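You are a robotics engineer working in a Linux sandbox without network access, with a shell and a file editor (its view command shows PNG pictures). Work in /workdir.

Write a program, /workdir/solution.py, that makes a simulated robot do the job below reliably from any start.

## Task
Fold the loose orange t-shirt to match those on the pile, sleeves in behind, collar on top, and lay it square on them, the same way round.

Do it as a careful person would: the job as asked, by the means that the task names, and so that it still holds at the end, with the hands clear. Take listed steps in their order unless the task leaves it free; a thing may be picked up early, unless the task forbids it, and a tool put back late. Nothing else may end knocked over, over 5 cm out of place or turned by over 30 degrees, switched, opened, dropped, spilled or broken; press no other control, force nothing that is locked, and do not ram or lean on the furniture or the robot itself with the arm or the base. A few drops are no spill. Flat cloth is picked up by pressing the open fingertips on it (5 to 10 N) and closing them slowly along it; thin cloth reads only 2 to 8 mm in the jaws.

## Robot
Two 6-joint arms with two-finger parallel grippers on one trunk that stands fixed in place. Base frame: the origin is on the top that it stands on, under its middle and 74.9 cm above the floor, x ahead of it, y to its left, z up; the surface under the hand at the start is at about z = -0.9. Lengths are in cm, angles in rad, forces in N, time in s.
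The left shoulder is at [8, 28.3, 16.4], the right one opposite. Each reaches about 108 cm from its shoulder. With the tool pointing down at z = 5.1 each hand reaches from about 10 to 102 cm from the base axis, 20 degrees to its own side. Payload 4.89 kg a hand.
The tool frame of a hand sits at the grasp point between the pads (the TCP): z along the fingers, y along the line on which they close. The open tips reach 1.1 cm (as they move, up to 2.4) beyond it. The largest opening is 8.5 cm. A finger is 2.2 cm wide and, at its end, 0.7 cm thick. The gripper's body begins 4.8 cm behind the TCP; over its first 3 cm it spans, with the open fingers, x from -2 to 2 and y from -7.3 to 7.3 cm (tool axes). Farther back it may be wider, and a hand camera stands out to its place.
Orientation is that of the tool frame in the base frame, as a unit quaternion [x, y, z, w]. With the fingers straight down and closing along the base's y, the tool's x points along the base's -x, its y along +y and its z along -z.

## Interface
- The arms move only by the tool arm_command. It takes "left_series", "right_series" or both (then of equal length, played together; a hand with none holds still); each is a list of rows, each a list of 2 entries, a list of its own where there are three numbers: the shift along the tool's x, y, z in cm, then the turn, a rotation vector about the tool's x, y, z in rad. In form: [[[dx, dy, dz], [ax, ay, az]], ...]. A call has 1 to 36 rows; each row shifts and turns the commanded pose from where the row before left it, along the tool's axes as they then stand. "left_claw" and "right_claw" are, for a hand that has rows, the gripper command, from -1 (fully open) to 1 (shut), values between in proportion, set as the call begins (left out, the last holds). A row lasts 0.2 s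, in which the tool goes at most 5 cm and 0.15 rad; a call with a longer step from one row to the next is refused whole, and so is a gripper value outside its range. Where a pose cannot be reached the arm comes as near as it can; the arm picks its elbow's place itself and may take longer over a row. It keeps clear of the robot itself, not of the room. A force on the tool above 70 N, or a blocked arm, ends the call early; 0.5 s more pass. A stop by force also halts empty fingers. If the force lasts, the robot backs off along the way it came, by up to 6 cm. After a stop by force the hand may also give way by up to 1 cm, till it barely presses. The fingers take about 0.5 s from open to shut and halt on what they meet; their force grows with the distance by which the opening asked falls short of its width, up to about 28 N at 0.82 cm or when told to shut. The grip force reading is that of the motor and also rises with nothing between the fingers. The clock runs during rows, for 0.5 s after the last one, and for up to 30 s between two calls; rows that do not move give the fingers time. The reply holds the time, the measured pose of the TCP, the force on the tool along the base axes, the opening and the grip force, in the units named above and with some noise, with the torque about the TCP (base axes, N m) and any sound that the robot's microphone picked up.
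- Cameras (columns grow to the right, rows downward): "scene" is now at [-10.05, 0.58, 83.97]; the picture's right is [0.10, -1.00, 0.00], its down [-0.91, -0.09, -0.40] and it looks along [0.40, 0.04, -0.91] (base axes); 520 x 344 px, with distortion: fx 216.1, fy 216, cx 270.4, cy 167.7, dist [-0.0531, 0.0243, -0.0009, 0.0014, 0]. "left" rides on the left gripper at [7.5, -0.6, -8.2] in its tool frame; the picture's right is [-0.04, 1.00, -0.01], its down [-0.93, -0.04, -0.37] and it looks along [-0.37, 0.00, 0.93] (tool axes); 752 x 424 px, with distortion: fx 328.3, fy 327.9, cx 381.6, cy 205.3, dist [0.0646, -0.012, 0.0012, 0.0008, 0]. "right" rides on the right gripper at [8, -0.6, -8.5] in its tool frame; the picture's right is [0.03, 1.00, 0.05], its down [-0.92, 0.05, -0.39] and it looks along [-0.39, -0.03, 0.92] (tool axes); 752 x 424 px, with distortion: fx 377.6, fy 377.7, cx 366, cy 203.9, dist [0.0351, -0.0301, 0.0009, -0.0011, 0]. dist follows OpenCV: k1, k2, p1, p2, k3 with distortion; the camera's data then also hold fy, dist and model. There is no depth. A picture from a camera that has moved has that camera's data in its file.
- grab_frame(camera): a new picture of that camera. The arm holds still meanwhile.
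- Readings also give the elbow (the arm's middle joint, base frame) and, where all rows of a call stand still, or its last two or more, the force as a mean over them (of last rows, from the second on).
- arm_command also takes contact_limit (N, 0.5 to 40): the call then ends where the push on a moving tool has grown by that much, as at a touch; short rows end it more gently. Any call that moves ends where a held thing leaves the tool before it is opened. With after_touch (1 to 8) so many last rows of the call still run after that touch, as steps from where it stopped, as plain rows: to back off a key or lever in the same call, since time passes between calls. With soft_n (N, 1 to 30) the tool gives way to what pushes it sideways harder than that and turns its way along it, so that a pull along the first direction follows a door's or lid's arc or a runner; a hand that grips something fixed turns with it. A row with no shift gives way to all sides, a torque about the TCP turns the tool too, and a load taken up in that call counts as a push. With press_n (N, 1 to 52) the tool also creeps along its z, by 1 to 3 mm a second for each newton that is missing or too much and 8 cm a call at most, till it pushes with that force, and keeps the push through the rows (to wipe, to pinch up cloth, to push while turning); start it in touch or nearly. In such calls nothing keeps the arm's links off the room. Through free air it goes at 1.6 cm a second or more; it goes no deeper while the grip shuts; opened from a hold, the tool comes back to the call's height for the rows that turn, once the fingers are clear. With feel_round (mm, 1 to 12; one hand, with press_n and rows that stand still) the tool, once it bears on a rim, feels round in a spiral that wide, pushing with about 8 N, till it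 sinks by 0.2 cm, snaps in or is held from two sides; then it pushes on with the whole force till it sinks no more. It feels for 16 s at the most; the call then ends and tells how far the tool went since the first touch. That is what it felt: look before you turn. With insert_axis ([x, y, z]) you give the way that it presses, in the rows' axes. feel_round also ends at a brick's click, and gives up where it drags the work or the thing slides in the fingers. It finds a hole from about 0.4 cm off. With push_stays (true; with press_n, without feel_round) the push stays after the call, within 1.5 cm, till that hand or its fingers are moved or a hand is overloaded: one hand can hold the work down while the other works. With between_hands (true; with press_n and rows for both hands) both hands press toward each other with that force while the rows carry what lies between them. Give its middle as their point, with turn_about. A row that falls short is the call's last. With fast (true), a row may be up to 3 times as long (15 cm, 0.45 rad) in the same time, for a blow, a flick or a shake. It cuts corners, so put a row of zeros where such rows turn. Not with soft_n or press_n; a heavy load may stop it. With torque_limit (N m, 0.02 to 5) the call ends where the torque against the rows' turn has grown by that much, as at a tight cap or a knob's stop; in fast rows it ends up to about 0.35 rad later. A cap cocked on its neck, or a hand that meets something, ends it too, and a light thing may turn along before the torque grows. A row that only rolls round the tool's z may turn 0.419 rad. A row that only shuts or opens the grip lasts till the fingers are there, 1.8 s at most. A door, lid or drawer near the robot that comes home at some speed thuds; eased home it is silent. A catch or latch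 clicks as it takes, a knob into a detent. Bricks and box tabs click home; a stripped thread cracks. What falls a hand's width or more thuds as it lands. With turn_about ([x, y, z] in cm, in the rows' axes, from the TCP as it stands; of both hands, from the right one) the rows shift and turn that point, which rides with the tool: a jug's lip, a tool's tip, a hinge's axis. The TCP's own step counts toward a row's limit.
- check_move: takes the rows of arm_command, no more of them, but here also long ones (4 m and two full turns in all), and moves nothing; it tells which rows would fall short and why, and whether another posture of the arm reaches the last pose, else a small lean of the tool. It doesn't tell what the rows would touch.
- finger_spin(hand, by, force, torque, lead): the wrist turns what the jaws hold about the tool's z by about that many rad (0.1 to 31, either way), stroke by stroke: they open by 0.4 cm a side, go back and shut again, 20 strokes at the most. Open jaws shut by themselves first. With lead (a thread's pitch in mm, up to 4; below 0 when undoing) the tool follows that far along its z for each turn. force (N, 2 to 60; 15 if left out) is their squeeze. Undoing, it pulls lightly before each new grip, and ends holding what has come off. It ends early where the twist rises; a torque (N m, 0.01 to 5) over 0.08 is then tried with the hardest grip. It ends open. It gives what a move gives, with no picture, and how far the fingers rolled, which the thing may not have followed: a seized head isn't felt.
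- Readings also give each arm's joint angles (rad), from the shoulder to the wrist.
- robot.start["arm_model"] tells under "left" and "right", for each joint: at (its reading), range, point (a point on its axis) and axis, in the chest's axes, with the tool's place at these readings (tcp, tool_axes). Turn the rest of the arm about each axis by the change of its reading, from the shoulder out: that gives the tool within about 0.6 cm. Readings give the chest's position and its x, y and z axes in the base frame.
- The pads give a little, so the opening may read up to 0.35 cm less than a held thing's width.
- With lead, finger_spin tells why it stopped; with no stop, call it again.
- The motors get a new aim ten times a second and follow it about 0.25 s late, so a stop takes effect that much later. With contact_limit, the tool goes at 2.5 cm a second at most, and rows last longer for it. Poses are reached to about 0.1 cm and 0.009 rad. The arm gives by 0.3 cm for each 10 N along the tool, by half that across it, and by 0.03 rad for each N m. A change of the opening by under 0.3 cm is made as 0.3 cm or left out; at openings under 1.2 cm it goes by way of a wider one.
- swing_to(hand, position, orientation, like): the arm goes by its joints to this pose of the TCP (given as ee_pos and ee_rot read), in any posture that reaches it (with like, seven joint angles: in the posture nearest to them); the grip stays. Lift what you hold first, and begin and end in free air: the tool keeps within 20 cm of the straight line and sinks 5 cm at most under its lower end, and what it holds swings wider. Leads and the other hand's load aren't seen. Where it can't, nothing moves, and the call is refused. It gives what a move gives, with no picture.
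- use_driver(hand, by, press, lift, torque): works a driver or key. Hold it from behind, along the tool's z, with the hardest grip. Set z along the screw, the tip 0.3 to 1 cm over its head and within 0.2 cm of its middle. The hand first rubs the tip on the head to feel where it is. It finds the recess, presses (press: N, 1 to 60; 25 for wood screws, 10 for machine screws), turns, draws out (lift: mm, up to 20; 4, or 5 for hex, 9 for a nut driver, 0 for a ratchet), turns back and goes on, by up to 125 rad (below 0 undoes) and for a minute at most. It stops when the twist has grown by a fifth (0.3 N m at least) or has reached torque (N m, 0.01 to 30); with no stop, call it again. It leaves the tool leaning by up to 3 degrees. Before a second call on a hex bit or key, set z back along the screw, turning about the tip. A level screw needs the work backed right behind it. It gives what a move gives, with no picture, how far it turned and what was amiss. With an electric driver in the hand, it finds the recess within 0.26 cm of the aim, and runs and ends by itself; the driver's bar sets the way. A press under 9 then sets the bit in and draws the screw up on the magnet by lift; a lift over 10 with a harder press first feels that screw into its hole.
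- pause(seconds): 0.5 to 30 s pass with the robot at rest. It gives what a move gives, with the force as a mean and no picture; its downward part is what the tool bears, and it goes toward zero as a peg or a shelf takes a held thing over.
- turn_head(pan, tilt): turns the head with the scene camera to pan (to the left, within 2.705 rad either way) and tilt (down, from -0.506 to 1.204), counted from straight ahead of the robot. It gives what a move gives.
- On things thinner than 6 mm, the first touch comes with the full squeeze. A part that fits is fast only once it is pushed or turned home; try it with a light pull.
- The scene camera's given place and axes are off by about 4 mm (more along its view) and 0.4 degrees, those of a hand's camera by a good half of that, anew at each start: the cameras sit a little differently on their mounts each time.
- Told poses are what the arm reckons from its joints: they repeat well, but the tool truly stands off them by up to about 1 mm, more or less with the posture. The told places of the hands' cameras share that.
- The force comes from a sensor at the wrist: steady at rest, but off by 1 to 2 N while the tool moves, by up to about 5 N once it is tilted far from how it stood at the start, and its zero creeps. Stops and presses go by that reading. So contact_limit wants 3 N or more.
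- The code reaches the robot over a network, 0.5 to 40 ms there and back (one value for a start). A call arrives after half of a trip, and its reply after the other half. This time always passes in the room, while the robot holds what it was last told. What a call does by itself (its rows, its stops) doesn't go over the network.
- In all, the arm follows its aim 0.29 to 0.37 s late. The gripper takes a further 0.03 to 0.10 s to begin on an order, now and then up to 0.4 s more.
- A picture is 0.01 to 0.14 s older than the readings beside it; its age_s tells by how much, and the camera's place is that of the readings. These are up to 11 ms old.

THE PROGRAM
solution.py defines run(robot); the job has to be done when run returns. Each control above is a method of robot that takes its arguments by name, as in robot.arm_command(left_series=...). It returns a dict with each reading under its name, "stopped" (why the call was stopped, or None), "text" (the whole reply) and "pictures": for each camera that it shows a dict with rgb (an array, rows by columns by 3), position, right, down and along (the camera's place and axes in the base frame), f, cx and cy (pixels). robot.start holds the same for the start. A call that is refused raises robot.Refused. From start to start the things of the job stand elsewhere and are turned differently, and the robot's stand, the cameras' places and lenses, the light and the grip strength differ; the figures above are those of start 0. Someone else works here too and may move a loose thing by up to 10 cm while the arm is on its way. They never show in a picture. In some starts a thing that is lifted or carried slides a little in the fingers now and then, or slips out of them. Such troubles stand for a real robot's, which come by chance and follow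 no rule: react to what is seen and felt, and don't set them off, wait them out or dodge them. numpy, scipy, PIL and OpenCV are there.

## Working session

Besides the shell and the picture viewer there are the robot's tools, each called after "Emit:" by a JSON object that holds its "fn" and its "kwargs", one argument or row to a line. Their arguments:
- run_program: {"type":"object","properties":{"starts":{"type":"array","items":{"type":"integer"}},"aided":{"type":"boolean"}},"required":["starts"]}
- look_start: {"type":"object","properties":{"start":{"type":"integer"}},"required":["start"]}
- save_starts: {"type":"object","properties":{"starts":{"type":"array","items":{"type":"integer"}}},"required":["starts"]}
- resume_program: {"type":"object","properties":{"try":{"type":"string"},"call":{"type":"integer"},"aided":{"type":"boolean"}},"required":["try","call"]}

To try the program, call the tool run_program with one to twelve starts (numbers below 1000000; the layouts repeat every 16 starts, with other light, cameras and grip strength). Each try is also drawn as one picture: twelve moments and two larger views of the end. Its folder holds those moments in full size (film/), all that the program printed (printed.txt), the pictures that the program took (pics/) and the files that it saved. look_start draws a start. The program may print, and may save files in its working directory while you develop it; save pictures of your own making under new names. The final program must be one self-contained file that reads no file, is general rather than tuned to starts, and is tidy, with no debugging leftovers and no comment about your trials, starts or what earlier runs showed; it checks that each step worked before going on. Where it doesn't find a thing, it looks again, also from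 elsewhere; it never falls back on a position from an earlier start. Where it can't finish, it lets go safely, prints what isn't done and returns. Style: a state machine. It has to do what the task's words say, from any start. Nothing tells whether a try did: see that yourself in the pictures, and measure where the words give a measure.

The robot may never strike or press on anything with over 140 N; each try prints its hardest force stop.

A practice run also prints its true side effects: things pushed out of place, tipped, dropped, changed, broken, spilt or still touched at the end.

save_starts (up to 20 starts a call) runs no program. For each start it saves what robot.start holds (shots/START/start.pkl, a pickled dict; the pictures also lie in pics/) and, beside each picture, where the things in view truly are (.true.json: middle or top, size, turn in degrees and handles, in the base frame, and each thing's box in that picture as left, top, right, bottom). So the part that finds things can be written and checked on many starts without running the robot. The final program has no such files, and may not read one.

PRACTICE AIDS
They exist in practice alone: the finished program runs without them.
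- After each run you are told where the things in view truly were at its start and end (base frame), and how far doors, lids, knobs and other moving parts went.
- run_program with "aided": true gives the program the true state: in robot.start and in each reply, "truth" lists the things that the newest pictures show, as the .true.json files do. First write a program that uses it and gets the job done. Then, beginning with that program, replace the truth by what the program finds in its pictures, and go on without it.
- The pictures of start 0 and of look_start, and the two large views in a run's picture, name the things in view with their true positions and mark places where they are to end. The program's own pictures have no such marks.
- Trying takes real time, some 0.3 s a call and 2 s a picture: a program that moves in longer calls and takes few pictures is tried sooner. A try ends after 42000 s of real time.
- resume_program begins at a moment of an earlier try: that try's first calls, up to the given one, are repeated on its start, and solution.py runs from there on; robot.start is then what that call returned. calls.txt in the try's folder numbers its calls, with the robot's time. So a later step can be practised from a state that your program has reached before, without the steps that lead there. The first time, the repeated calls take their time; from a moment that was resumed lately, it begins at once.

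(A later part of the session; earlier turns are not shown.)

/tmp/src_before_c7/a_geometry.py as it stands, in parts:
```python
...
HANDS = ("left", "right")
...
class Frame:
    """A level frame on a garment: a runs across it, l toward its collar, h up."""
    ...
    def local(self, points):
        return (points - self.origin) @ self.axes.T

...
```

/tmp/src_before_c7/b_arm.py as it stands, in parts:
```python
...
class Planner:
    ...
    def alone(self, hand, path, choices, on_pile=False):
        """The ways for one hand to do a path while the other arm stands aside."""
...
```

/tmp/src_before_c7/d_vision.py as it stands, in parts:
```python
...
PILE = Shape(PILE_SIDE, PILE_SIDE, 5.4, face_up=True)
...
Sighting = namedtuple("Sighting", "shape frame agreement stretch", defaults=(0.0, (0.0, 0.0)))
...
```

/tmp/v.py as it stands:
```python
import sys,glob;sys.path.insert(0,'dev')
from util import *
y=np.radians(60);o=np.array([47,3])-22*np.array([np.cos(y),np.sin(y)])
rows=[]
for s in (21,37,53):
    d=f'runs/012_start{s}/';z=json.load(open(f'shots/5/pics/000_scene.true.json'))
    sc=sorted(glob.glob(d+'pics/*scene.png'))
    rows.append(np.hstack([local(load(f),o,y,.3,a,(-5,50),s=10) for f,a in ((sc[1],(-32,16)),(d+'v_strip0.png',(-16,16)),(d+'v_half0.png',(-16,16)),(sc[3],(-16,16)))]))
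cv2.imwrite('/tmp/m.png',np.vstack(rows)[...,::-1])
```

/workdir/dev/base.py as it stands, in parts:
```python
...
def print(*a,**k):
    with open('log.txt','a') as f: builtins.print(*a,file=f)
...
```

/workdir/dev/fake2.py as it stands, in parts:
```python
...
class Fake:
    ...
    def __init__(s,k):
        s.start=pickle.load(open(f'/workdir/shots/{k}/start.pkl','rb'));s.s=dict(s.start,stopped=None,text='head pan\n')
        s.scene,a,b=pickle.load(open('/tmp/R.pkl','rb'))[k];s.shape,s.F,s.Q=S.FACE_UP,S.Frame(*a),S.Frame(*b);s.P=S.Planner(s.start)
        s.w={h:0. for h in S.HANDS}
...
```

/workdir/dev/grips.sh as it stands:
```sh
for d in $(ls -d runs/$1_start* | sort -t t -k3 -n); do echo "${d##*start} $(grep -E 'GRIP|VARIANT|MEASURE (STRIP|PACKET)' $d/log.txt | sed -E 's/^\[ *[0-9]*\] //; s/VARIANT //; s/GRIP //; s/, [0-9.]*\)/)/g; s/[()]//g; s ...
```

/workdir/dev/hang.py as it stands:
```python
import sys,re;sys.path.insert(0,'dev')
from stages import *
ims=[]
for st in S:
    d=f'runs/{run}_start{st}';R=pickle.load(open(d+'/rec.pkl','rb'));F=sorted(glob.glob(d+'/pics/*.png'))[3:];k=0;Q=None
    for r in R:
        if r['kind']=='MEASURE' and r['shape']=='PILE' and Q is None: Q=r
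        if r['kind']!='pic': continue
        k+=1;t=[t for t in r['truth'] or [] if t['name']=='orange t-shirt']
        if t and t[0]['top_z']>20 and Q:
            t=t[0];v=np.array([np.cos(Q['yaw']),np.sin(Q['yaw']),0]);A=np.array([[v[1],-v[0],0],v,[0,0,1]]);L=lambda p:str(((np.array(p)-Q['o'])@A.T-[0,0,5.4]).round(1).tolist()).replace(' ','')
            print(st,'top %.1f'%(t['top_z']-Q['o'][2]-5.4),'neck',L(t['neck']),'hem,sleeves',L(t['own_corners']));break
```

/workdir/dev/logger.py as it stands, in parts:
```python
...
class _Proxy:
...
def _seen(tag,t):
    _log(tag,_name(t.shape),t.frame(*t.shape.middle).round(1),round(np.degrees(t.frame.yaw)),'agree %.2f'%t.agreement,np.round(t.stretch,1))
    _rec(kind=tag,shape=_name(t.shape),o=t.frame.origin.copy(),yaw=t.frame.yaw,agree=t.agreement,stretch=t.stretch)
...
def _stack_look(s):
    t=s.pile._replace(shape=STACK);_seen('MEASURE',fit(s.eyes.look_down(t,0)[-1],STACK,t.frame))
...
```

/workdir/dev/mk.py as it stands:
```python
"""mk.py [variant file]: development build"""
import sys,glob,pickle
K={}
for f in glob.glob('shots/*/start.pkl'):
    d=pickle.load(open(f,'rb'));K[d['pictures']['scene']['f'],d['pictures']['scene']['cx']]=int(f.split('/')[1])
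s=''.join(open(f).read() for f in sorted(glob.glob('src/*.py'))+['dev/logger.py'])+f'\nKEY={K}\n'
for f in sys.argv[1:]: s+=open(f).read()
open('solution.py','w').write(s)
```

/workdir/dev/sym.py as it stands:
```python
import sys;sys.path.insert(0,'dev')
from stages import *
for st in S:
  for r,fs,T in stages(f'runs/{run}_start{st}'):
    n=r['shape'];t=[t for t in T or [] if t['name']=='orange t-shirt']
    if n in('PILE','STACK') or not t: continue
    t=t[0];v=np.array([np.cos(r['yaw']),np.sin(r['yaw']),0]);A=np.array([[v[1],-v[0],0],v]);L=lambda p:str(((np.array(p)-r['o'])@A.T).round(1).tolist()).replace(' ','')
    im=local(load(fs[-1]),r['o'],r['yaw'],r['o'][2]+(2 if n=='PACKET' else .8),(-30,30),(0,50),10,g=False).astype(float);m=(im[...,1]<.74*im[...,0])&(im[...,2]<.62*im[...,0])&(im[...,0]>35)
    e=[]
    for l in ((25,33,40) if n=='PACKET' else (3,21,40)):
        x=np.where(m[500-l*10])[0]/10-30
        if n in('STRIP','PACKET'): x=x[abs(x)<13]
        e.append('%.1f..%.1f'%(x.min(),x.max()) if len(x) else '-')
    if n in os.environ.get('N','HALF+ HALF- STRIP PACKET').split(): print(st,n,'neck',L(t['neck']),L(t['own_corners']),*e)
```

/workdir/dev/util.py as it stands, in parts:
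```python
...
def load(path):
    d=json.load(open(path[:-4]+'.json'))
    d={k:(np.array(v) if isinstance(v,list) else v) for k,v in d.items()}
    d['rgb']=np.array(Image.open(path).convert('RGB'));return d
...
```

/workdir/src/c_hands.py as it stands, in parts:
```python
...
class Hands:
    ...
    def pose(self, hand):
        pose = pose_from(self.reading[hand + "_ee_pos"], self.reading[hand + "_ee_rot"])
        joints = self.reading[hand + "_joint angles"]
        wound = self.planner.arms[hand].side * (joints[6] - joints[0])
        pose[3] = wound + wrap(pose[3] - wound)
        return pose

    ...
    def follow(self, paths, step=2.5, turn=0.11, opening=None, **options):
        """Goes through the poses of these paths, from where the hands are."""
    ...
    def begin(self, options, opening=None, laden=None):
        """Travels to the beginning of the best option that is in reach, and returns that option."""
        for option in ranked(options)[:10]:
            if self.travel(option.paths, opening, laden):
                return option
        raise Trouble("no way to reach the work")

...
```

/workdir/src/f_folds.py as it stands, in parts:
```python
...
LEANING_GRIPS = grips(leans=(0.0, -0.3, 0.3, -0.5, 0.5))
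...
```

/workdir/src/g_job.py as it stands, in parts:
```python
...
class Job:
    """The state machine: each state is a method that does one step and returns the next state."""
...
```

Emit:
{"fn": "run_program", "kwargs": {
  "starts": [1,2,5,6,7,8,11,12,14,15,21,37],
  "aided": true
}}

```text
start 1: the program ran to its end; ended at 296 s after 169 calls; force stops 0; side effects: none; picture: runs/021_start1/film.png
truly, at the start (base frame, cm): orange t-shirt middle [48.2, 23.0, -0.3], its own corners (two of the hem, then the upper outer ends) [[25.5, 40.2, -0.3], [24.7, 6.9, -0.3], [59.1, -2.5, -0.2], [60.3, 47.9, -0.2]], the middle of its top edge [68.5, 22.5, -0.3], 100% lying open; folded orange t-shirt middle [25.8, -14.4, 4.4]; folded orange t-shirt middle [25.3, -14.0, 2.4]; folded orange t-shirt middle [25.6, -14.8, 0.5]
truly, at the end (base frame, cm): orange t-shirt middle [24.5, -15.9, 6.0], its own corners (two of the hem, then the upper outer ends) [[25.0, -4.7, 5.6], [31.6, -8.3, 5.4], [19.8, -10.2, 6.8], [31.0, -17.6, 5.7]], the middle of its top edge [29.1, -4.9, 5.6], 26% lying open; folded orange t-shirt middle [25.7, -14.4, 4.0]; folded orange t-shirt middle [25.3, -14.0, 2.3]; folded orange t-shirt middle [25.6, -14.8, 0.4]
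The shirt lies folded on the pile.

start 2: the program ran to its end; ended at 331 s after 169 calls; force stops 0; side effects: none; picture: runs/021_start2/film.png
truly, at the start (base frame, cm): orange t-shirt middle [40.6, 1.3, -0.2], its own corners (two of the hem, then the upper outer ends) [[13.2, 9.2, -0.2], [24.4, -22.1, -0.2], [59.9, -18.6, -0.1], [42.9, 28.9, -0.2]], the middle of its top edge [59.7, 8.1, -0.2], 100% lying open; folded orange t-shirt middle [47.1, -46.5, 4.5]; folded orange t-shirt middle [47.6, -46.3, 2.5]; folded orange t-shirt middle [46.8, -46.2, 0.5]
truly, at the end (base frame, cm): orange t-shirt middle [46.9, -46.6, 5.9], its own corners (two of the hem, then the upper outer ends) [[55.2, -52.5, 6.0], [48.9, -55.0, 5.1], [54.4, -45.9, 6.9], [43.3, -51.6, 5.5]], the middle of its top edge [52.9, -57.0, 5.2], 27% lying open; folded orange t-shirt middle [47.1, -46.5, 3.9]; folded orange t-shirt middle [47.7, -46.3, 2.2]; folded orange t-shirt middle [46.8, -46.2, 0.5]
The shirt lies folded on the pile.

start 5: the program ran to its end; ended at 332 s after 168 calls; force stops 0; side effects: none; picture: runs/021_start5/film.png
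truly, at the start (base frame, cm): orange t-shirt middle [42.0, 7.7, -0.5], its own corners (two of the hem, then the upper outer ends) [[14.4, 14.8, -0.6], [26.4, -16.2, -0.5], [61.7, -11.7, -0.4], [43.5, 35.3, -0.5]], the middle of its top edge [60.9, 15.0, -0.6], 100% lying open; folded orange t-shirt middle [54.4, -43.0, 4.2]; folded orange t-shirt middle [54.3, -42.4, 2.2]; folded orange t-shirt middle [53.9, -43.2, 0.2]
truly, at the end (base frame, cm): orange t-shirt middle [53.4, -42.7, 5.3], its own corners (two of the hem, then the upper outer ends) [[62.2, -34.7, 5.4], [63.0, -40.7, 5.3], [52.0, -36.5, 4.9], [59.2, -47.9, 5.8]], the middle of its top edge [64.9, -39.1, 5.4], 26% lying open; folded orange t-shirt middle [54.2, -43.0, 3.5]; folded orange t-shirt middle [54.2, -42.4, 1.8]; folded orange t-shirt middle [53.9, -43.2, 0.1]
The shirt lies folded on the pile.

start 6: the program ran to its end; ended at 332 s after 168 calls; force stops 0; side effects: none; picture: runs/021_start6/film.png
truly, at the start (base frame, cm): orange t-shirt middle [46.4, 24.9, 0.2], its own corners (two of the hem, then the upper outer ends) [[28.5, 47.2, 0.2], [19.6, 15.1, 0.2], [50.7, -2.4, 0.3], [64.1, 46.2, 0.2]], the middle of its top edge [65.9, 19.6, 0.2], 100% lying open; folded orange t-shirt middle [23.9, -14.6, 4.9]; folded orange t-shirt middle [24.4, -14.3, 2.9]; folded orange t-shirt middle [23.6, -14.3, 1.0]
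truly, at the end (base frame, cm): orange t-shirt middle [23.2, -13.9, 6.4], its own corners (two of the hem, then the upper outer ends) [[30.3, -18.8, 5.9], [24.9, -20.3, 5.9], [31.5, -13.2, 7.2], [20.1, -18.8, 6.5]], the middle of its top edge [31.8, -23.5, 6.2], 28% lying open; folded orange t-shirt middle [23.9, -14.5, 4.4]; folded orange t-shirt middle [24.4, -14.2, 2.7]; folded orange t-shirt middle [23.6, -14.3, 0.9]
The shirt lies folded on the pile.

start 7: the program ran to its end; ended at 311 s after 167 calls; force stops 0; side effects: none; picture: runs/021_start7/film.png
truly, at the start (base frame, cm): orange t-shirt middle [27.7, -14.9, 0.1], its own corners (two of the hem, then the upper outer ends) [[55.8, -19.7, 0.0], [41.3, 10.2, 0.1], [6.4, 2.8, 0.2], [28.5, -42.5, 0.1]], the middle of its top edge [9.5, -23.7, 0.0], 100% lying open
truly, at the end (base frame, cm): orange t-shirt middle [32.5, 36.2, 6.1], its own corners (two of the hem, then the upper outer ends) [[24.9, 29.0, 5.9], [23.8, 34.5, 5.5], [31.7, 28.6, 7.2], [28.2, 41.2, 5.8]], the middle of its top edge [21.8, 30.3, 6.0], 25% lying open; folded orange t-shirt middle [31.4, 37.3, 4.3]; folded orange t-shirt middle [31.5, 36.7, 2.6]; folded orange t-shirt middle [31.7, 37.5, 0.8]
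The shirt lies folded on the pile.

start 8: the program ran to its end; ended at 323 s after 168 calls; force stops 0; side effects: none; picture: runs/021_start8/film.png
truly, at the start (base frame, cm): orange t-shirt middle [39.0, -2.4, -0.8], its own corners (two of the hem, then the upper outer ends) [[12.3, 7.8, -0.8], [20.8, -24.4, -0.8], [56.4, -23.9, -0.7], [43.6, 24.9, -0.7]], the middle of its top edge [58.6, 2.7, -0.8], 100% lying open; folded orange t-shirt middle [46.6, -40.2, 4.0]; folded orange t-shirt middle [47.0, -39.7, 1.9]; folded orange t-shirt middle [46.2, -40.0, 0.0]
truly, at the end (base frame, cm): orange t-shirt middle [46.3, -39.6, 5.0], its own corners (two of the hem, then the upper outer ends) [[57.4, -40.2, 5.1], [53.0, -46.4, 4.6], [52.6, -34.7, 5.8], [44.5, -46.1, 4.7]], the middle of its top edge [57.2, -44.5, 5.0], 27% lying open; folded orange t-shirt middle [46.6, -40.1, 3.2]; folded orange t-shirt middle [46.9, -39.7, 1.5]; folded orange t-shirt middle [46.2, -40.0, -0.1]
The shirt lies folded on the pile.

start 11: the program ran to its end; ended at 345 s after 171 calls; force stops 0; side effects: none; picture: runs/021_start11/film.png
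truly, at the start (base frame, cm): orange t-shirt middle [36.7, 6.1, -0.6], its own corners (two of the hem, then the upper outer ends) [[30.6, 34.0, -0.6], [8.4, 9.2, -0.6], [28.4, -20.3, -0.5], [62.1, 17.2, -0.5]], the middle of its top edge [51.8, -7.4, -0.6], 100% lying open
truly, at the end (base frame, cm): orange t-shirt middle [-8.4, -16.9, 4.9], its own corners (two of the hem, then the upper outer ends) [[0.1, -22.2, 4.7], [-5.5, -26.1, 4.9], [-1.2, -16.0, 5.6], [-11.3, -22.6, 4.9]], the middle of its top edge [-1.7, -26.1, 5.0], 26% lying open; folded orange t-shirt middle [-8.6, -17.9, 3.2]; folded orange t-shirt middle [-8.1, -17.7, 1.6]; folded orange t-shirt middle [-8.9, -17.6, 0.0]
The shirt lies folded on the pile.

start 12: the program ran to its end; ended at 327 s after 168 calls; force stops 0; side effects: none; picture: runs/021_start12/film.png
truly, at the start (base frame, cm): orange t-shirt middle [43.6, 26.9, 0.0], its own corners (two of the hem, then the upper outer ends) [[22.9, 46.6, -0.1], [18.3, 13.6, 0.0], [51.4, 0.3, 0.0], [58.5, 50.1, 0.0]], the middle of its top edge [63.6, 24.1, -0.1], 100% lying open; folded orange t-shirt middle [21.1, -12.8, 4.7]; folded orange t-shirt middle [21.2, -12.2, 2.7]; folded orange t-shirt middle [20.6, -12.8, 0.7]
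truly, at the end (base frame, cm): orange t-shirt middle [20.0, -12.2, 6.4], its own corners (two of the hem, then the upper outer ends) [[29.1, -10.0, 6.3], [28.7, -14.3, 5.6], [23.8, -5.4, 7.0], [21.2, -18.1, 6.4]], the middle of its top edge [32.2, -12.0, 5.9], 26% lying open; folded orange t-shirt middle [21.0, -12.8, 4.4]; folded orange t-shirt middle [21.1, -12.2, 2.6]; folded orange t-shirt middle [20.6, -12.8, 0.7]
The shirt lies folded on the pile.

start 14: the program ran to its end; ended at 337 s after 170 calls; force stops 0; side effects: none; picture: runs/021_start14/film.png
truly, at the start (base frame, cm): orange t-shirt middle [28.4, 3.7, -0.5], its own corners (two of the hem, then the upper outer ends) [[52.8, -11.0, -0.6], [50.1, 22.2, -0.5], [14.9, 28.0, -0.5], [19.0, -22.3, -0.4]], the middle of its top edge [8.2, 2.1, -0.6], 100% lying open; folded orange t-shirt middle [37.3, 40.5, 4.2]; folded orange t-shirt middle [37.0, 40.0, 2.2]; folded orange t-shirt middle [37.7, 40.4, 0.3]
truly, at the end (base frame, cm): orange t-shirt middle [37.3, 39.8, 5.6], its own corners (two of the hem, then the upper outer ends) [[26.2, 39.0, 5.6], [29.7, 44.0, 5.0], [32.8, 34.1, 5.9], [37.8, 45.1, 5.3]], the middle of its top edge [25.8, 42.4, 5.2], 25% lying open; folded orange t-shirt middle [37.3, 40.4, 3.7]; folded orange t-shirt middle [37.1, 39.9, 2.0]
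The shirt lies folded on the pile.

start 15: the program ran to its end; ended at 305 s after 168 calls; force stops 0; side effects: none; picture: runs/021_start15/film.png
truly, at the start (base frame, cm): orange t-shirt middle [31.8, -20.3, 0.0], its own corners (two of the hem, then the upper outer ends) [[60.1, -23.0, 0.0], [43.3, 5.7, 0.0], [9.9, -4.1, -0.1], [34.5, -47.9, 0.1]], the middle of its top edge [14.2, -30.4, 0.0], 100% lying open; folded orange t-shirt middle [21.5, 24.1, 4.8]; folded orange t-shirt middle [21.5, 23.5, 2.7]
truly, at the end (base frame, cm): orange t-shirt middle [21.3, 23.7, 6.0], its own corners (two of the hem, then the upper outer ends) [[15.0, 18.1, 5.3], [12.3, 24.2, 5.5], [19.5, 16.5, 7.1], [16.9, 27.5, 6.2]], the middle of its top edge [9.4, 19.1, 5.7], 27% lying open; folded orange t-shirt middle [21.5, 24.1, 4.2]; folded orange t-shirt middle [21.5, 23.5, 2.5]
The shirt lies folded on the pile.

start 21: the program ran to its end; ended at 317 s after 168 calls; force stops 0; side effects: none; picture: runs/021_start21/film.png
truly, at the start (base frame, cm): orange t-shirt middle [42.0, 7.7, -0.5], its own corners (two of the hem, then the upper outer ends) [[14.4, 14.8, -0.6], [26.4, -16.2, -0.5], [61.7, -11.7, -0.4], [43.5, 35.3, -0.5]], the middle of its top edge [60.9, 15.0, -0.6], 100% lying open; folded orange t-shirt middle [54.4, -43.0, 4.2]; folded orange t-shirt middle [54.3, -42.4, 2.2]; folded orange t-shirt middle [53.9, -43.2, 0.2]
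truly, at the end (base frame, cm): orange t-shirt middle [54.4, -42.9, 5.3], its own corners (two of the hem, then the upper outer ends) [[62.3, -35.0, 5.2], [64.5, -42.2, 4.8], [54.2, -36.7, 5.1], [59.3, -48.5, 6.0]], the middle of its top edge [65.9, -40.1, 4.8], 27% lying open; folded orange t-shirt middle [54.3, -43.0, 3.4]; folded orange t-shirt middle [54.2, -42.4, 1.8]; folded orange t-shirt middle [53.9, -43.2, 0.1]
The shirt lies folded on the pile.

start 37: the program ran to its end; ended at 314 s after 170 calls; force stops 0; side effects: none; picture: runs/021_start37/film.png
truly, at the start (base frame, cm): orange t-shirt middle [42.0, 7.7, -0.5], its own corners (two of the hem, then the upper outer ends) [[14.4, 14.8, -0.6], [26.4, -16.2, -0.5], [61.7, -11.7, -0.4], [43.5, 35.3, -0.5]], the middle of its top edge [60.9, 15.0, -0.6], 100% lying open; folded orange t-shirt middle [54.4, -43.0, 4.2]; folded orange t-shirt middle [54.3, -42.4, 2.2]; folded orange t-shirt middle [54.0, -43.2, 0.2]
truly, at the end (base frame, cm): orange t-shirt middle [54.6, -42.4, 5.4], its own corners (two of the hem, then the upper outer ends) [[62.0, -37.1, 4.8], [64.6, -44.6, 4.9], [55.5, -36.9, 5.6], [59.8, -47.8, 6.2]], the middle of its top edge [65.6, -38.7, 5.2], 25% lying open; folded orange t-shirt middle [54.3, -43.0, 3.5]; folded orange t-shirt middle [54.3, -42.4, 1.9]; folded orange t-shirt middle [53.9, -43.2, 0.1]
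The shirt lies folded on the pile.
```

```bash
cd /workdir && sh dev/grips.sh 021; for w in 1 2 3; do W=$w python dev/final.py 021 > /tmp/o$w.txt; cp /tmp/f.png /tmp/f$w.png; done; cat /tmp/o2.txt; paste <(cut -d' ' -f1-7 /tmp/o1.txt) <(cut -d' ' -f2-7 /tmp/o3.txt)
```

```text
1 [0.47, 0.43] [0.4, 0.25] S 1.00 [-0.8 -1.8] [0.5, 0.68] P 1.00 [-0.4 -0.8] [0.97] 
2 [0.48, 0.68] [0.33, 0.24] S 1.00 [ 0.  -1.1] [0.53, 0.73] P 1.00 [ 0.2 -0.4] [1.21] 
5 [0.44, 0.44] [0.24, 0.32] S 1.00 [-0.5 -1.7] [0.48, 0.68] P 1.00 [-0.7 -0.8] [0.95] 
6 [0.65, 0.53] [0.31, 0.37] S 1.00 [-0.  -0.5] [0.4, 0.28] P 1.00 [-0.1  0.5] [0.99] 
7 [0.4, 0.47] [0.4, 0.31] S 1.00 [-0.9 -1.2] [0.65, 0.43] P 1.00 [-0.9 -0.4] [1.08] 
8 [0.4, 0.44] [0.32, 0.24] S 1.00 [-0.6 -1.7] [0.6, 0.68] P 1.00 [ 0.2 -0.5] [1.24] 
11 [0.45, 0.45] [0.36, 0.39] S 1.00 [-0.9 -2.5] [0.63, 0.75] P 1.00 [-0.9 -1.1] [1.05] 
12 [0.43, 0.48] [0.36, 0.24] S 1.00 [-0.8 -0.9] [0.64, 0.71] P 1.00 [-0.6 -0.4] [1.4] 
14 [0.49, 0.69] [0.36, 0.36] S 1.00 [-1.1 -1.5] [0.63, 0.53] P 1.00 [-0.6 -0.5] [1.25] 
15 [0.51, 0.64] [0.32, 0.24] S 1.00 [-0.1 -1.2] [0.45, 0.35] P 1.00 [-0.1 -0.2] [0.88] 
21 [0.4, 0.48] [0.36, 0.28] S 1.00 [ 0.1 -1.2] [0.6, 0.48] P 1.00 [ 0.3 -0.5] [0.88] 
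37 [0.44, 0.44] [0.24, 0.24] S 1.00 [-0.5 -1.5] [0.4, 0.6] P 1.00 [ 0.1 -0.6] [0.96] 
1 top 3.1 centre [-0.3, 31.9, 1.0] neck [-1.0, 43.7, 0.5] corners [[7.5, 43.1], [-8.0, 43.2], [-7.9, 22.6], [8.8, 23.1]]
2 top 3.0 centre [-0.1, 33.9, 1.0] neck [0.3, 45.9, 0.3] corners [[-7.7, 45.1], [-8.4, 24.7], [8.7, 24.0], [8.1, 45.3]]
5 top 2.7 centre [-0.4, 33.0, 1.1] neck [0.1, 45.0, 1.1] corners [[5.4, 46.5], [-5.2, 46.3], [-9.0, 24.0], [8.8, 23.6]]
6 top 2.9 centre [0.1, 32.8, 1.1] neck [1.0, 45.2, 1.2] corners [[-4.0, 47.7], [-8.9, 24.7], [8.2, 22.1], [8.3, 43.2]]
7 top 3.3 centre [-1.0, 33.5, 1.1] neck [-2.2, 45.5, 0.9] corners [[6.6, 44.4], [-9.0, 44.9], [-8.3, 24.1], [7.5, 24.8]]
8 top 3.1 centre [-0.3, 33.2, 1.3] neck [-0.3, 45.0, 1.1] corners [[-7.2, 45.0], [-9.0, 23.7], [8.1, 23.9], [7.9, 44.5]]
11 top 3.1 centre [-0.4, 33.1, 1.2] neck [-1.0, 44.2, 1.2] corners [[-7.7, 44.2], [-8.9, 23.7], [8.2, 24.2], [6.9, 44.3]]
12 top 2.7 centre [-0.4, 32.8, 1.0] neck [-0.6, 45.0, 0.4] corners [[6.4, 45.0], [-7.7, 44.9], [-8.9, 23.8], [7.2, 23.3]]
14 top 2.9 centre [-0.2, 33.5, 1.0] neck [-0.5, 45.3, 0.4] corners [[-5.8, 46.0], [-7.8, 24.9], [8.3, 24.0], [5.0, 46.7]]
15 top 3.4 centre [-0.3, 34.2, 1.0] neck [-2.9, 46.6, 0.7] corners [[4.0, 47.9], [-9.0, 44.0], [-7.8, 24.0], [9.6, 26.7]]
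21 top 2.8 centre [0.2, 33.9, 1.1] neck [1.3, 45.7, 0.6] corners [[8.1, 45.6], [-7.3, 44.7], [-8.6, 24.7], [9.2, 24.6]]
37 top 2.9 centre [-0.3, 34.2, 1.1] neck [0.1, 45.7, 0.8] corners [[7.1, 45.6], [-5.4, 46.7], [-8.3, 25.4], [8.5, 25.0]]
1 top 5.6 centre [-0.3, 32.1, 1.8]	top 2.7 centre [-0.4, 31.8, 0.9]
2 top 5.6 centre [-0.1, 34.2, 2.1]	top 2.6 centre [-0.2, 33.9, 0.9]
5 top 4.3 centre [-0.3, 33.3, 2.3]	top 2.5 centre [-0.4, 33.0, 1.0]
6 top 4.8 centre [0.1, 33.1, 2.0]	top 2.6 centre [0.2, 32.7, 0.9]
7 top 6.7 centre [-1.2, 33.8, 2.4]	top 3.1 centre [-1.0, 33.4, 1.0]
8 top 5.9 centre [-0.3, 33.6, 2.5]	top 2.8 centre [-0.3, 33.2, 1.1]
11 top 5.0 centre [-0.2, 33.5, 2.6]	top 2.8 centre [-0.5, 33.2, 1.0]
12 top 4.7 centre [-0.3, 33.0, 1.7]	top 2.6 centre [-0.5, 32.8, 0.9]
14 top 4.9 centre [-0.1, 33.9, 2.0]	top 2.8 centre [-0.2, 33.5, 0.8]
15 top 5.5 centre [-0.6, 34.4, 2.2]	top 3.2 centre [-0.3, 34.2, 0.8]
21 top 5.5 centre [0.2, 34.3, 2.3]	top 2.6 centre [0.2, 33.9, 1.0]
37 top 5.1 centre [-0.3, 34.5, 2.4]	top 2.7 centre [-0.3, 34.2, 1.0]
```

View /tmp/f2.png

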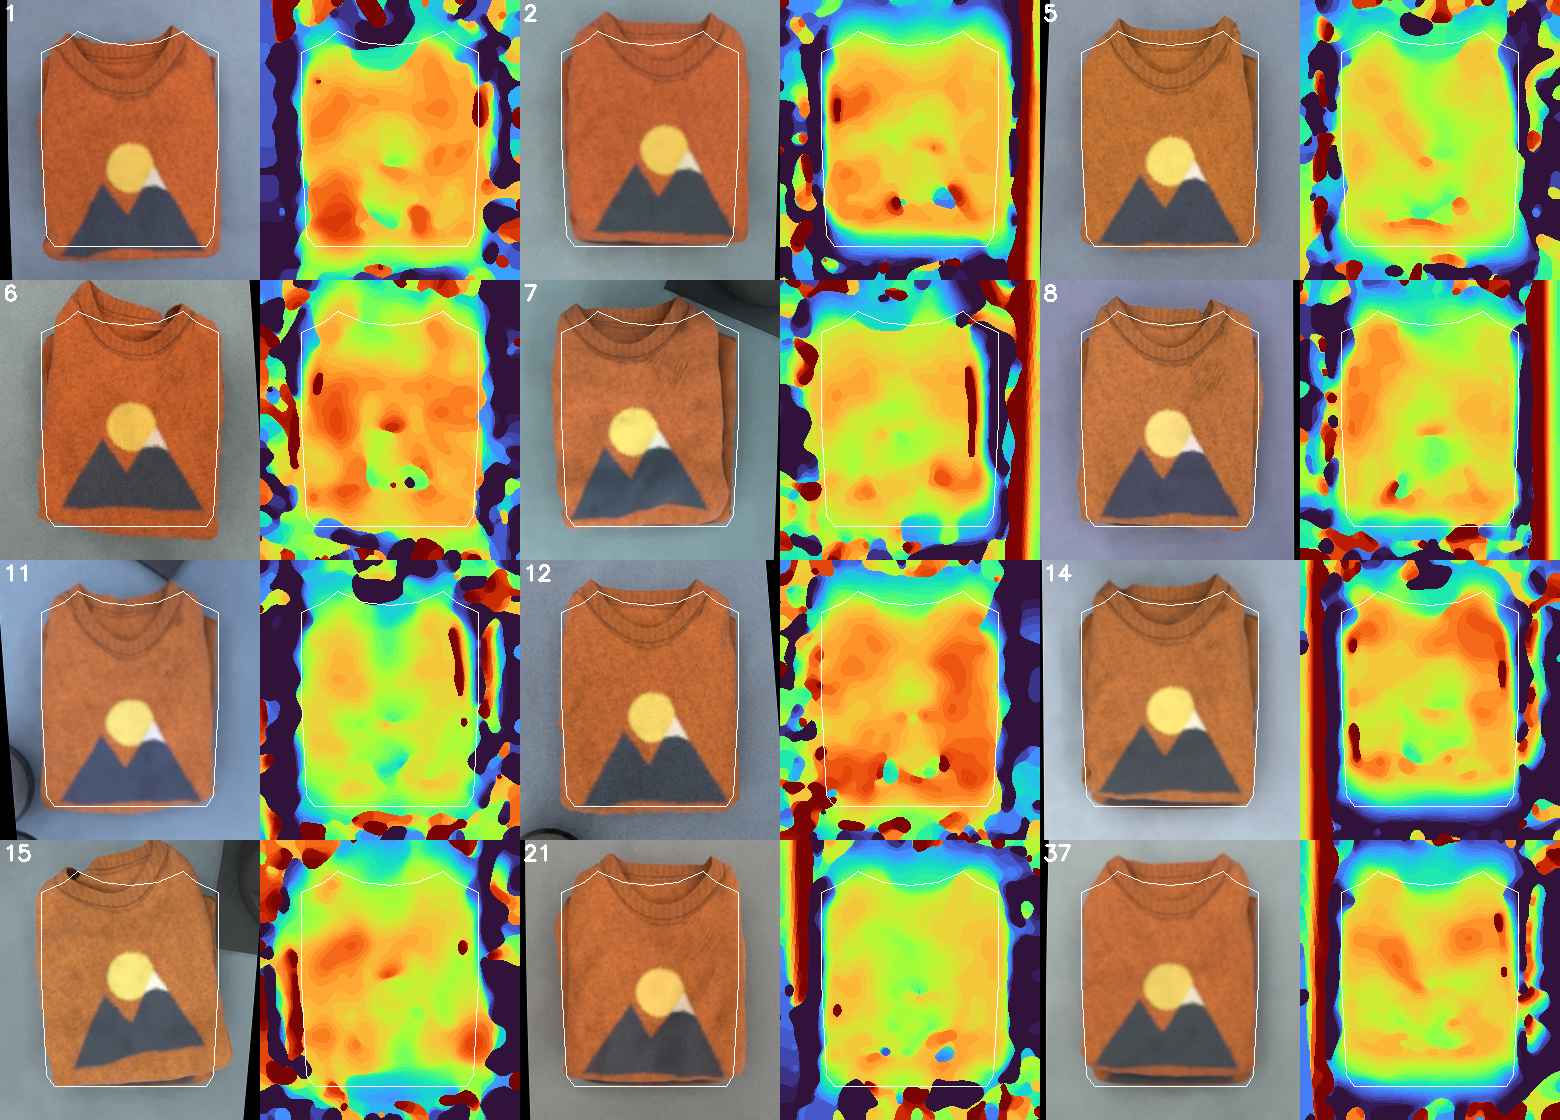

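```bash
cd /workdir && python dev/hang.py 021; N=PACKET python dev/sym.py 021; for s in 1 2 5 6 7 8 11 12 14 15 21 37; do echo "$s $(sed -n '/STATE take_up/,/STATE smooth/p' runs/021_start$s/log.txt | grep BEGIN | sed -n 2,3p| cut -c14- | tr '\n' ' ')"; done; sed -n '/MEASURE PILE/,/STATE smooth/p' runs/021_start15/log.txt | head -32 | cut -c8-150
```

```text
1 top 23.4 neck [-0.9,46.3,4.4] hem,sleeves [[-4.1,44.6,4.7],[2.0,43.8,4.2],[-6.6,46.2,13.3],[5.8,45.1,14.0]]
2 top 23.7 neck [0.3,48.5,3.4] hem,sleeves [[-3.8,45.5,5.7],[2.3,44.3,5.0],[-6.6,47.0,12.5],[4.8,44.5,13.3]]
5 top 23.8 neck [-0.1,48.1,4.4] hem,sleeves [[-2.7,45.5,4.6],[1.2,45.0,5.0],[-5.3,43.5,14.6],[6.0,46.5,12.4]]
6 top 23.2 neck [1.0,48.6,2.6] hem,sleeves [[-1.3,45.8,5.5],[2.0,42.4,6.1],[-5.7,46.6,10.5],[4.7,44.9,12.6]]
7 top 23.6 neck [-2.3,47.6,3.3] hem,sleeves [[-4.2,44.5,4.7],[0.1,43.4,5.0],[-7.7,46.3,12.0],[4.5,44.2,13.5]]
8 top 23.3 neck [-0.7,46.7,2.7] hem,sleeves [[-3.7,44.6,4.0],[2.4,41.9,4.1],[-6.6,47.0,11.7],[5.6,45.3,13.4]]
11 top 23.5 neck [-1.6,45.9,3.7] hem,sleeves [[-3.2,47.1,5.2],[0.7,45.0,4.3],[-6.1,47.5,11.9],[4.7,45.6,12.2]]
12 top 23.3 neck [-0.5,47.0,3.2] hem,sleeves [[-1.9,44.9,4.9],[1.6,43.7,4.8],[-6.5,47.0,12.2],[5.5,45.5,13.8]]
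14 top 23.3 neck [-0.3,50.1,3.7] hem,sleeves [[-2.6,47.1,4.3],[1.6,43.9,4.9],[-5.6,46.1,12.7],[4.7,44.7,14.1]]
15 top 23.7 neck [-2.4,48.4,3.0] hem,sleeves [[-3.9,43.2,5.0],[1.0,44.5,4.5],[-6.7,45.2,11.7],[3.2,46.4,11.1]]
21 top 23.4 neck [0.9,48.3,3.3] hem,sleeves [[-3.3,44.7,4.1],[1.5,43.7,4.0],[-4.8,45.5,13.1],[6.0,45.2,11.7]]
37 top 23.5 neck [0.5,50.6,4.0] hem,sleeves [[-2.5,44.8,3.4],[3.1,45.1,3.8],[-4.0,44.6,12.1],[6.0,46.0,11.9]]
1 PACKET neck [0.3,42.8] [[3.0,43.6],[-1.7,43.1],[6.9,34.3],[-6.1,32.8]] -8.6..8.6 -8.4..8.4 -8.3..8.6
2 PACKET neck [-0.2,43.7] [[3.6,42.6],[-3.0,42.8],[6.9,34.9],[-5.0,34.3]] -9.0..8.8 -8.6..8.9 -8.8..8.7
5 PACKET neck [-0.5,43.1] [[2.5,43.0],[-2.1,43.1],[6.4,32.8],[-6.7,34.6]] -8.6..8.6 -8.3..8.4 -8.2..8.0
6 PACKET neck [0.5,44.1] [[1.9,42.5],[-2.7,41.3],[6.6,35.9],[-5.1,34.4]] -8.9..9.1 -8.6..8.7 -8.6..8.7
7 PACKET neck [1.4,43.4] [[2.5,43.1],[-1.0,43.0],[7.4,35.3],[-4.8,34.2]] -8.3..8.6 -8.3..8.2 -8.0..8.1
8 PACKET neck [0.1,43.4] [[3.2,43.9],[-2.6,43.5],[6.8,35.0],[-6.3,33.4]] -9.0..9.1 -8.7..8.9 -8.5..8.4
11 PACKET neck [0.4,43.2] [[3.2,42.3],[-1.8,42.9],[6.9,34.9],[-5.7,34.1]] -8.4..8.6 -8.1..8.3 -8.1..7.9
12 PACKET neck [0.6,43.3] [[1.8,42.7],[-1.2,43.1],[6.8,34.9],[-5.3,33.6]] -8.4..8.6 -8.5..8.3 -8.0..8.5
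14 PACKET neck [0.3,43.2] [[3.3,43.4],[-3.5,42.3],[6.5,34.2],[-5.1,33.0]] -8.6..8.7 -8.5..8.5 -8.1..8.4
15 PACKET neck [0.2,43.6] [[3.0,42.7],[-2.7,42.8],[6.0,35.6],[-4.3,35.5]] -8.6..8.9 -8.6..8.7 -8.5..8.4
21 PACKET neck [-0.9,43.2] [[2.7,43.2],[-3.0,43.7],[5.0,34.4],[-6.6,34.6]] -8.7..8.7 -8.8..8.9 -9.1..8.9
37 PACKET neck [0.0,43.4] [[3.3,43.2],[-3.7,43.6],[4.8,34.7],[-6.6,34.7]] -8.9..8.9 -8.8..8.9 -8.3..8.5
1 -1.2 {'right': [[3.1, 0.0, 0.1], [3.1, 0.0, 0.0]]} -1.2 {'right': [[2.7, 0.0, 0.0], [2.7, 0.0, 0.0]]} 
2 4.0 {'right': [[0.7, -0.1, 0.1], [0.7, 0.0, 0.0]]} 4.0 {'right': [[-2.6, 0.0, 0.0], [-2.6, 0.0, 0.0]]} 
5 2.9 {'right': [[2.3, -0.1, -0.1], [2.3, 0.0, 0.0]]} 2.9 {'right': [[-1.2, 0.0, 0.0], [-1.2, 0.0, 0.0]]} 
6 1.7 {'right': [[3.1, 0.0, 0.1], [3.1, 0.0, 0.0]]} 1.7 {'right': [[0.8, 0.0, 0.0], [0.8, 0.0, 0.0]]} 
7 2.8 {'left': [[0.3, -0.3, 0.0], [0.3, -0.3, -0.1]]} 2.8 {'left': [[2.0, 0.1, -0.3], [2.0, 0.1, -0.3]]} 
8 2.1 {'right': [[0.8, -0.3, -0.1], [0.8, -0.2, -0.2]]} 2.1 {'right': [[-2.0, 0.1, 0.3], [-2.0, 0.1, 0.3]]} 
11 -0.0 {'right': [[2.4, 0.3, -0.1], [2.4, 0.2, -0.2]]} -0.0 {'right': [[0.6, -0.4, -0.0], [0.6, -0.3, -0.1]]} 
12 3.1 {'right': [[3.0, 0.0, 0.1], [3.0, 0.0, 0.0]]} 3.1 {'right': [[1.6, 0.0, 0.0], [1.6, 0.0, 0.0]]} 
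14 2.7 {'left': [[0.7, 0.1, -0.1], [0.7, 0.0, 0.0]]} 2.7 {'left': [[-1.8, 0.2, -0.1], [-1.8, 0.1, -0.0]]} 
15 3.0 {'left': [[-0.2, 0.0, 0.1], [-0.2, 0.0, 0.0]]} 3.0 {'left': [[1.7, -0.2, -0.0], [1.7, -0.1, -0.0]]} 
21 2.8 {'right': [[2.3, -0.3, 0.1], [2.3, -0.2, 0.2]]} 2.8 {'right': [[-1.2, 0.1, -0.3], [-1.2, 0.1, -0.3]]} 
37 3.0 {'right': [[2.3, -0.1, -0.1], [2.3, 0.0, 0.0]]} 3.0 {'right': [[-1.2, 0.0, 0.0], [-1.2, 0.0, 0.0]]} 
MEASURE PILE [21.3 24.  -0.2] 189 agree 1.00 [0. 0.]
STATE reach_for
87 t=157 {'left_series': 12, 'left_claw': -0.98, 'right_series': 12, 'right_claw': -0.98}  | l [50.71, 11.23, 9.83] F[-0.6, -0.3, 0.6] w8.51 | 
BEGIN 3.0 {'left': [[-0.2, 0.0, 0.1], [-0.2, 0.0, 0.0]]}
88 t=158 {'left_series': 3}  | l [50.62, 11.38, 3.68] F[-0.5, 0.1, 0.5] w8.51 , tilt: [0.002, 1.201]
89 t=159 {'contact_limit': 6, 'left_series': 4}  | l [50.7, 11.12, 2.02] F[-0.2, 0.2, 1.2] w8.51 , tilt: [0.002, 1.201]
90 t=161 {'press_n': 7, 'left_series': 5}  | l [50.71, 11.11, 1.46] F[-0.3, 0.1, 1.9] w8.51 , tilt: [0.002, 1.201]
91 t=163 {'press_n': 7, 'left_series': 5}  | l [50.72, 11.13, 1.43] F[-1.6, 0.8, 6.6] w8.56 , tilt: [0.002, 1.201]
92 pic scene
93 t=164 {'press_n': 6, 'left_series': 1, 'left_claw': -0.67}  | l [50.59, 10.59, 1.95] F[1.3, 3.6, 6.9] w7.28 , tilt: [0.002, 1.201]
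94 t=165 {'press_n': 6, 'left_series': 1, 'left_claw': -0.33}  | l [50.42, 10.08, 2.33] F[1.6, 4.8, 8.9] w5.76 , tilt: [0.002, 1.201]
95 t=166 {'press_n': 6, 'left_series': 1, 'left_claw': 0.01}  | l [50.24, 9.45, 2.55] F[0.5, 3.7, 7.1] w4.13 , tilt: [0.002, 1.201]
96 t=168 {'press_n': 6, 'left_series': 1, 'left_claw': 0.35}  | l [50.08, 8.89, 2.59] F[-0.8, 1.7, 4.7] w2.75 , tilt: [0.002, 1.201]
97 t=170 {'press_n': 6, 'left_series': 1, 'left_claw': 0.69}  | l [49.92, 8.28, 2.64] F[0.6, 2.4, 6.9] w1.44 , tilt: [0.002, 1.201]
98 t=171 {'left_series': 1, 'left_claw': 1.0}  | l [49.86, 8.25, 2.99] F[0.3, -0.3, 2.8] w0.88 , tilt: [0.002, 1.201]
GRIP [(0.88, 2.99)]
99 t=175 {'left_series': 16}  | l [46.15, -6.37, 27.9] F[-0.1, -0.7, -0.8] w0.83 , tilt: [0.002, 1.201]
STATE lay_down
101 t=180 {'left_series': 24, 'right_series': 24}  | l [8.87, 21.9, 27.09] F[-0.1, -0.3, -0.2] w0.72 | r [50.08, -33.1, 40.01] F[-0.1, -0.1, -0
BEGIN 3.0 {'left': [[1.7, -0.2, -0.0], [1.7, -0.1, -0.0]]}
102 t=182 {'left_series': 3}  | l [8.87, 21.88, 27.1] F[-0.1, -0.3, -0.3] w0.72 , tilt: [0.002, 1.201]
103 pic scene
104 t=185 {'left_series': 14}  | l [26.24, 24.83, 9.28] F[-0.6, 0.0, 1.0] w0.72 , tilt: [0.002, 1.201]
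105 t=187 {'left_series': 1, 'left_claw': 0.18}  | l [24.87, 24.61, 9.9] F[0.1, -0.8, -0.5] w3.52 , tilt: [0.002, 1.201]
106 t=190 {'left_series': 14}  | l [33.58, 26.06, 17.35] F[0.2, -0.2, 0.2] w3.52 , tilt: [0.002, 1.201]
108 t=198 {'left_series': 36, 'left_claw': -1.0, 'right_series': 36, 'right_claw': -1.0}  | l [30.23, 19.36, 29.35] F[0.1, -0.6, -0.4] w8.51 | 
BEGIN -2.6 {'left': [[-1.4, 0.0, -0.2], [-1.4, 0.0, -0.2]]}
109 t=199 {'left_series': 2}  | l [30.21, 19.57, 29.32] F[-0.3, -0.4, -0.2] w8.51 , tilt: [0.002, 1.201]
110 pic left
111 t=201 {'left_series': 5}  | l [22.4, 18.22, 29.34] F[0.1, -0.6, 0.0] w8.51 , tilt: [0.002, 1.201]
112 pic left
MEASURE STACK [20.9 23.5 -0.2] 190 agree 0.81 [0.2 0.7]
```

```bash
cd /workdir && grep -n "MEASURE STACK\|STATE" runs/021_start15/log.txt | tail -8; grep -B4 "MEASURE STACK" runs/021_start15/log.txt | cut -c1-60; sed -n '104,108p;132,136p' runs/021_start15/calls.txt | cut -c1-150; cat > dev/res.py <<'EOF'
"""res.py TRYDIR START experiment.py : build for resume_program; the experiment defines exp(job)"""
import sys,os,pickle
d,k,e=sys.argv[1:]
st=pickle.load(open(f'shots/{k}/start.pkl','rb'))
import numpy as np
def plain(x):
    if isinstance(x,dict): return {k:plain(v) for k,v in x.items() if k not in('rgb','text','truth')}
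    return x.tolist() if isinstance(x,np.ndarray) else x
Q=[r for r in pickle.load(open(f'runs/{d}/rec.pkl','rb')) if r['kind']in('MEASURE','FIND') and r['shape']=='PILE'][-1]
open('/tmp/v.py','w').write(f'START={plain(st)!r}\nQ=Frame({Q["o"].tolist()},{Q["yaw"]})\n'+'''
def truth(s,tag=''):
    _stack_look(s);T=[r for r in _REC if r['kind']=='pic'][-1]['truth'];L=lambda p:str((Q.local(np.array(p))[...,:2]).round(1).tolist()).replace(' ','')
    t=[t for t in T if t['name']=='orange t-shirt'][0];P=[t for t in T if t['name'][0]=='f']
    print(tag,'top %.1f'%(t['top_z']-Q.origin[2]-5.4),'c',L(t['centre']),'neck',L(t['neck']),L(t['corners']),'pile',*[L(p['centre']) for p in P[:1]])
def run(robot):
    p=_Proxy(robot);now=p.start;p.start=START;s=Job(p);s.hands.reading=now
    s.pile=s.planner.pile=Sighting(PILE,Q,1.0);_seen('MEASURE',s.pile)
    try: exp(s)
    except Exception: print(_tb.format_exc())
'''+open(e).read())
os.system('python dev/mk.py /tmp/v.py')
EOF
cat > /tmp/x.py <<'EOF'
def do(s,path,opening=8.5):
    _,paths,hand=s.hands.begin([o for h in HANDS for o in s.planner.alone(h,path,LEANING_GRIPS,on_pile=True)],opening)
    for p in paths[hand][1:]:
        s.hands.follow({hand:p},step=.6,turn=.05,contact_limit=20)
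        print(s.hands.reading[hand+'_force'],end=' ')
def twist(s,level,da,dl,turn):
    h=5.4+1.1+np.array([6,level,level,6])
    do(s,Q.pose(np.array([0,0,1,1])*da,33.5+np.array([0,0,1,1])*dl,h,np.pi/2+turn*np.array([-1,-1,0,0])))
    truth(s,f'\ntwist {level} {da} {dl} {turn}')
def exp(s):
    truth(s)
    twist(s,1.2,0,-1,-.2)
    twist(s,.5,0,-1,-.2)
    twist(s,.8,2,0,0)
    twist(s,.8,-2,0,0)
EOF
python dev/res.py 021_start15 15 /tmp/x.py
```

```text
100:[1521] STATE take_up
108:[1528] STATE reach_for
124:[1945] STATE lay_down
138:[2469] MEASURE STACK [20.9 23.5 -0.2] 190 agree 0.81 [0.2 0.7]
139:[2469] STATE smooth
168:[3028] MEASURE STACK [21.  23.7 -0.2] 192 agree 0.81 [-0.2  0.3]
169:[3028] STATE smooth
198:[3352] MEASURE STACK [17.1 22.7 -0.2] 197 agree 0.94 [-0.2 -2.2]
[2466] 109 t=199 {'left_series': 2}  | l [30.21, 19.57, 29.3
[2467] 110 pic left
[2468] 111 t=201 {'left_series': 5}  | l [22.4, 18.22, 29.34
[2469] 112 pic left
[2469] MEASURE STACK [20.9 23.5 -0.2] 190 agree 0.81 [0.2 0.
--
[3024] 137 t=252 {'left_series': 2}  | l [30.29, 19.53, 29.3
[3025] 138 pic left
[3027] 139 t=253 {'left_series': 5}  | l [22.31, 18.17, 29.3
[3028] 140 pic left
[3028] MEASURE STACK [21.  23.7 -0.2] 192 agree 0.81 [-0.2  
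--
[3349] 165 t=304 {'left_series': 2}  | l [30.31, 19.48, 29.3
[3350] 166 pic left
[3351] 167 t=305 {'left_series': 5}  | l [22.29, 18.28, 29.3
[3352] 168 pic left
[3352] MEASURE STACK [17.1 22.7 -0.2] 197 agree 0.94 [-0.2 -
104 185.1 s arm_command
105 186.6 s arm_command
106 190.2 s arm_command
107 190.2 s check_move
108 198.1 s arm_command
132 243.4 s arm_command
133 246.1 s arm_command
134 247.3 s arm_command
135 247.3 s check_move
136 250.4 s arm_command
```

Emit:
{"fn": "resume_program", "kwargs": {
  "try": "021_start15",
  "call": 136,
  "aided": true
}}

```text
start 15: the program ran to its end; ended at 320 s after 50 calls; force stops 0; side effects: none; picture: runs/022_start15/film.png
truly, at the start (base frame, cm): orange t-shirt middle [31.8, -20.3, 0.0], its own corners (two of the hem, then the upper outer ends) [[60.1, -23.0, 0.0], [43.3, 5.7, 0.0], [9.9, -4.1, -0.1], [34.5, -47.9, 0.1]], the middle of its top edge [14.2, -30.4, 0.0], 100% lying open; folded orange t-shirt middle [21.5, 24.1, 4.8]; folded orange t-shirt middle [21.5, 23.5, 2.7]
truly, at the end (base frame, cm): orange t-shirt middle [21.4, 23.7, 6.1], its own corners (two of the hem, then the upper outer ends) [[14.9, 17.9, 5.3], [12.3, 24.3, 5.6], [19.1, 16.6, 7.3], [17.1, 27.7, 6.1]], the middle of its top edge [9.2, 19.9, 5.6], 26% lying open; folded orange t-shirt middle [21.5, 24.1, 4.2]; folded orange t-shirt middle [21.5, 23.4, 2.5]
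 top 3.4 c [-0.3,34.2] neck [-2.9,46.6] [[4.0,47.9],[-9.0,44.0],[-7.8,24.0],[9.6,26.7]] pile [0.2,34.0]
[-0.7, -1.1, 0.2] [-0.7, -1.0, 0.0] [-0.3, -0.7, -0.4] 
twist 1.2 0 -1 -0.2 top 3.2 c [-0.2,34.0] neck [-2.7,46.6] [[4.3,47.8],[-9.0,44.0],[-7.9,24.0],[9.5,26.4]] pile [0.2,34.0]
[0.0, -1.3, 0.8] [-1.0, -1.6, 0.0] [-0.3, -1.1, -1.2] 
twist 0.5 0 -1 -0.2 top 3.2 c [-0.2,34.0] neck [-2.3,46.5] [[5.3,46.9],[-8.7,44.0],[-8.1,24.1],[9.3,26.0]] pile [0.2,33.9]
[-0.3, -1.2, 0.6] [0.3, -2.3, 0.1] [-0.3, -0.7, -1.2] 
twist 0.8 2 0 0 top 3.1 c [0.2,34.1] neck [-1.3,46.7] [[5.5,47.8],[-8.1,44.5],[-7.9,24.2],[9.6,25.9]] pile [0.2,33.9]
[-0.5, -1.7, 0.8] [-0.5, 0.3, 0.4] [-0.3, -0.9, -1.4] 
twist 0.8 -2 0 0 top 3.3 c [-0.3,34.1] neck [-2.1,46.7] [[4.9,47.6],[-8.5,44.4],[-8.3,24.0],[9.3,26.0]] pile [0.1,33.9]
```

```bash
cd /workdir && cat >> /tmp/x.py <<'EOF'
def push(s,p0,p1,level,yaw):
    h=5.4+1.1+np.array([6,level,level,level,6]);P=np.array([p0,p0,p1,p0,p0],float)
    do(s,Q.pose(P[:,0],P[:,1],h,yaw))
    truth(s,f'\npush {p0} {p1} {level}')
def exp(s):
    push(s,(-13,38),(-8.5,38),.5,np.pi/2)
    push(s,(13,29.5),(8.5,29.5),.5,np.pi/2)
    push(s,(2,50),(2,44),.5,0)
    push(s,(0,20),(0,25),.5,0)
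    twist(s,-.7,0,-1.5,-.3)
EOF
python dev/res.py 021_start15 15 /tmp/x.py
```

```text
(no output)
```

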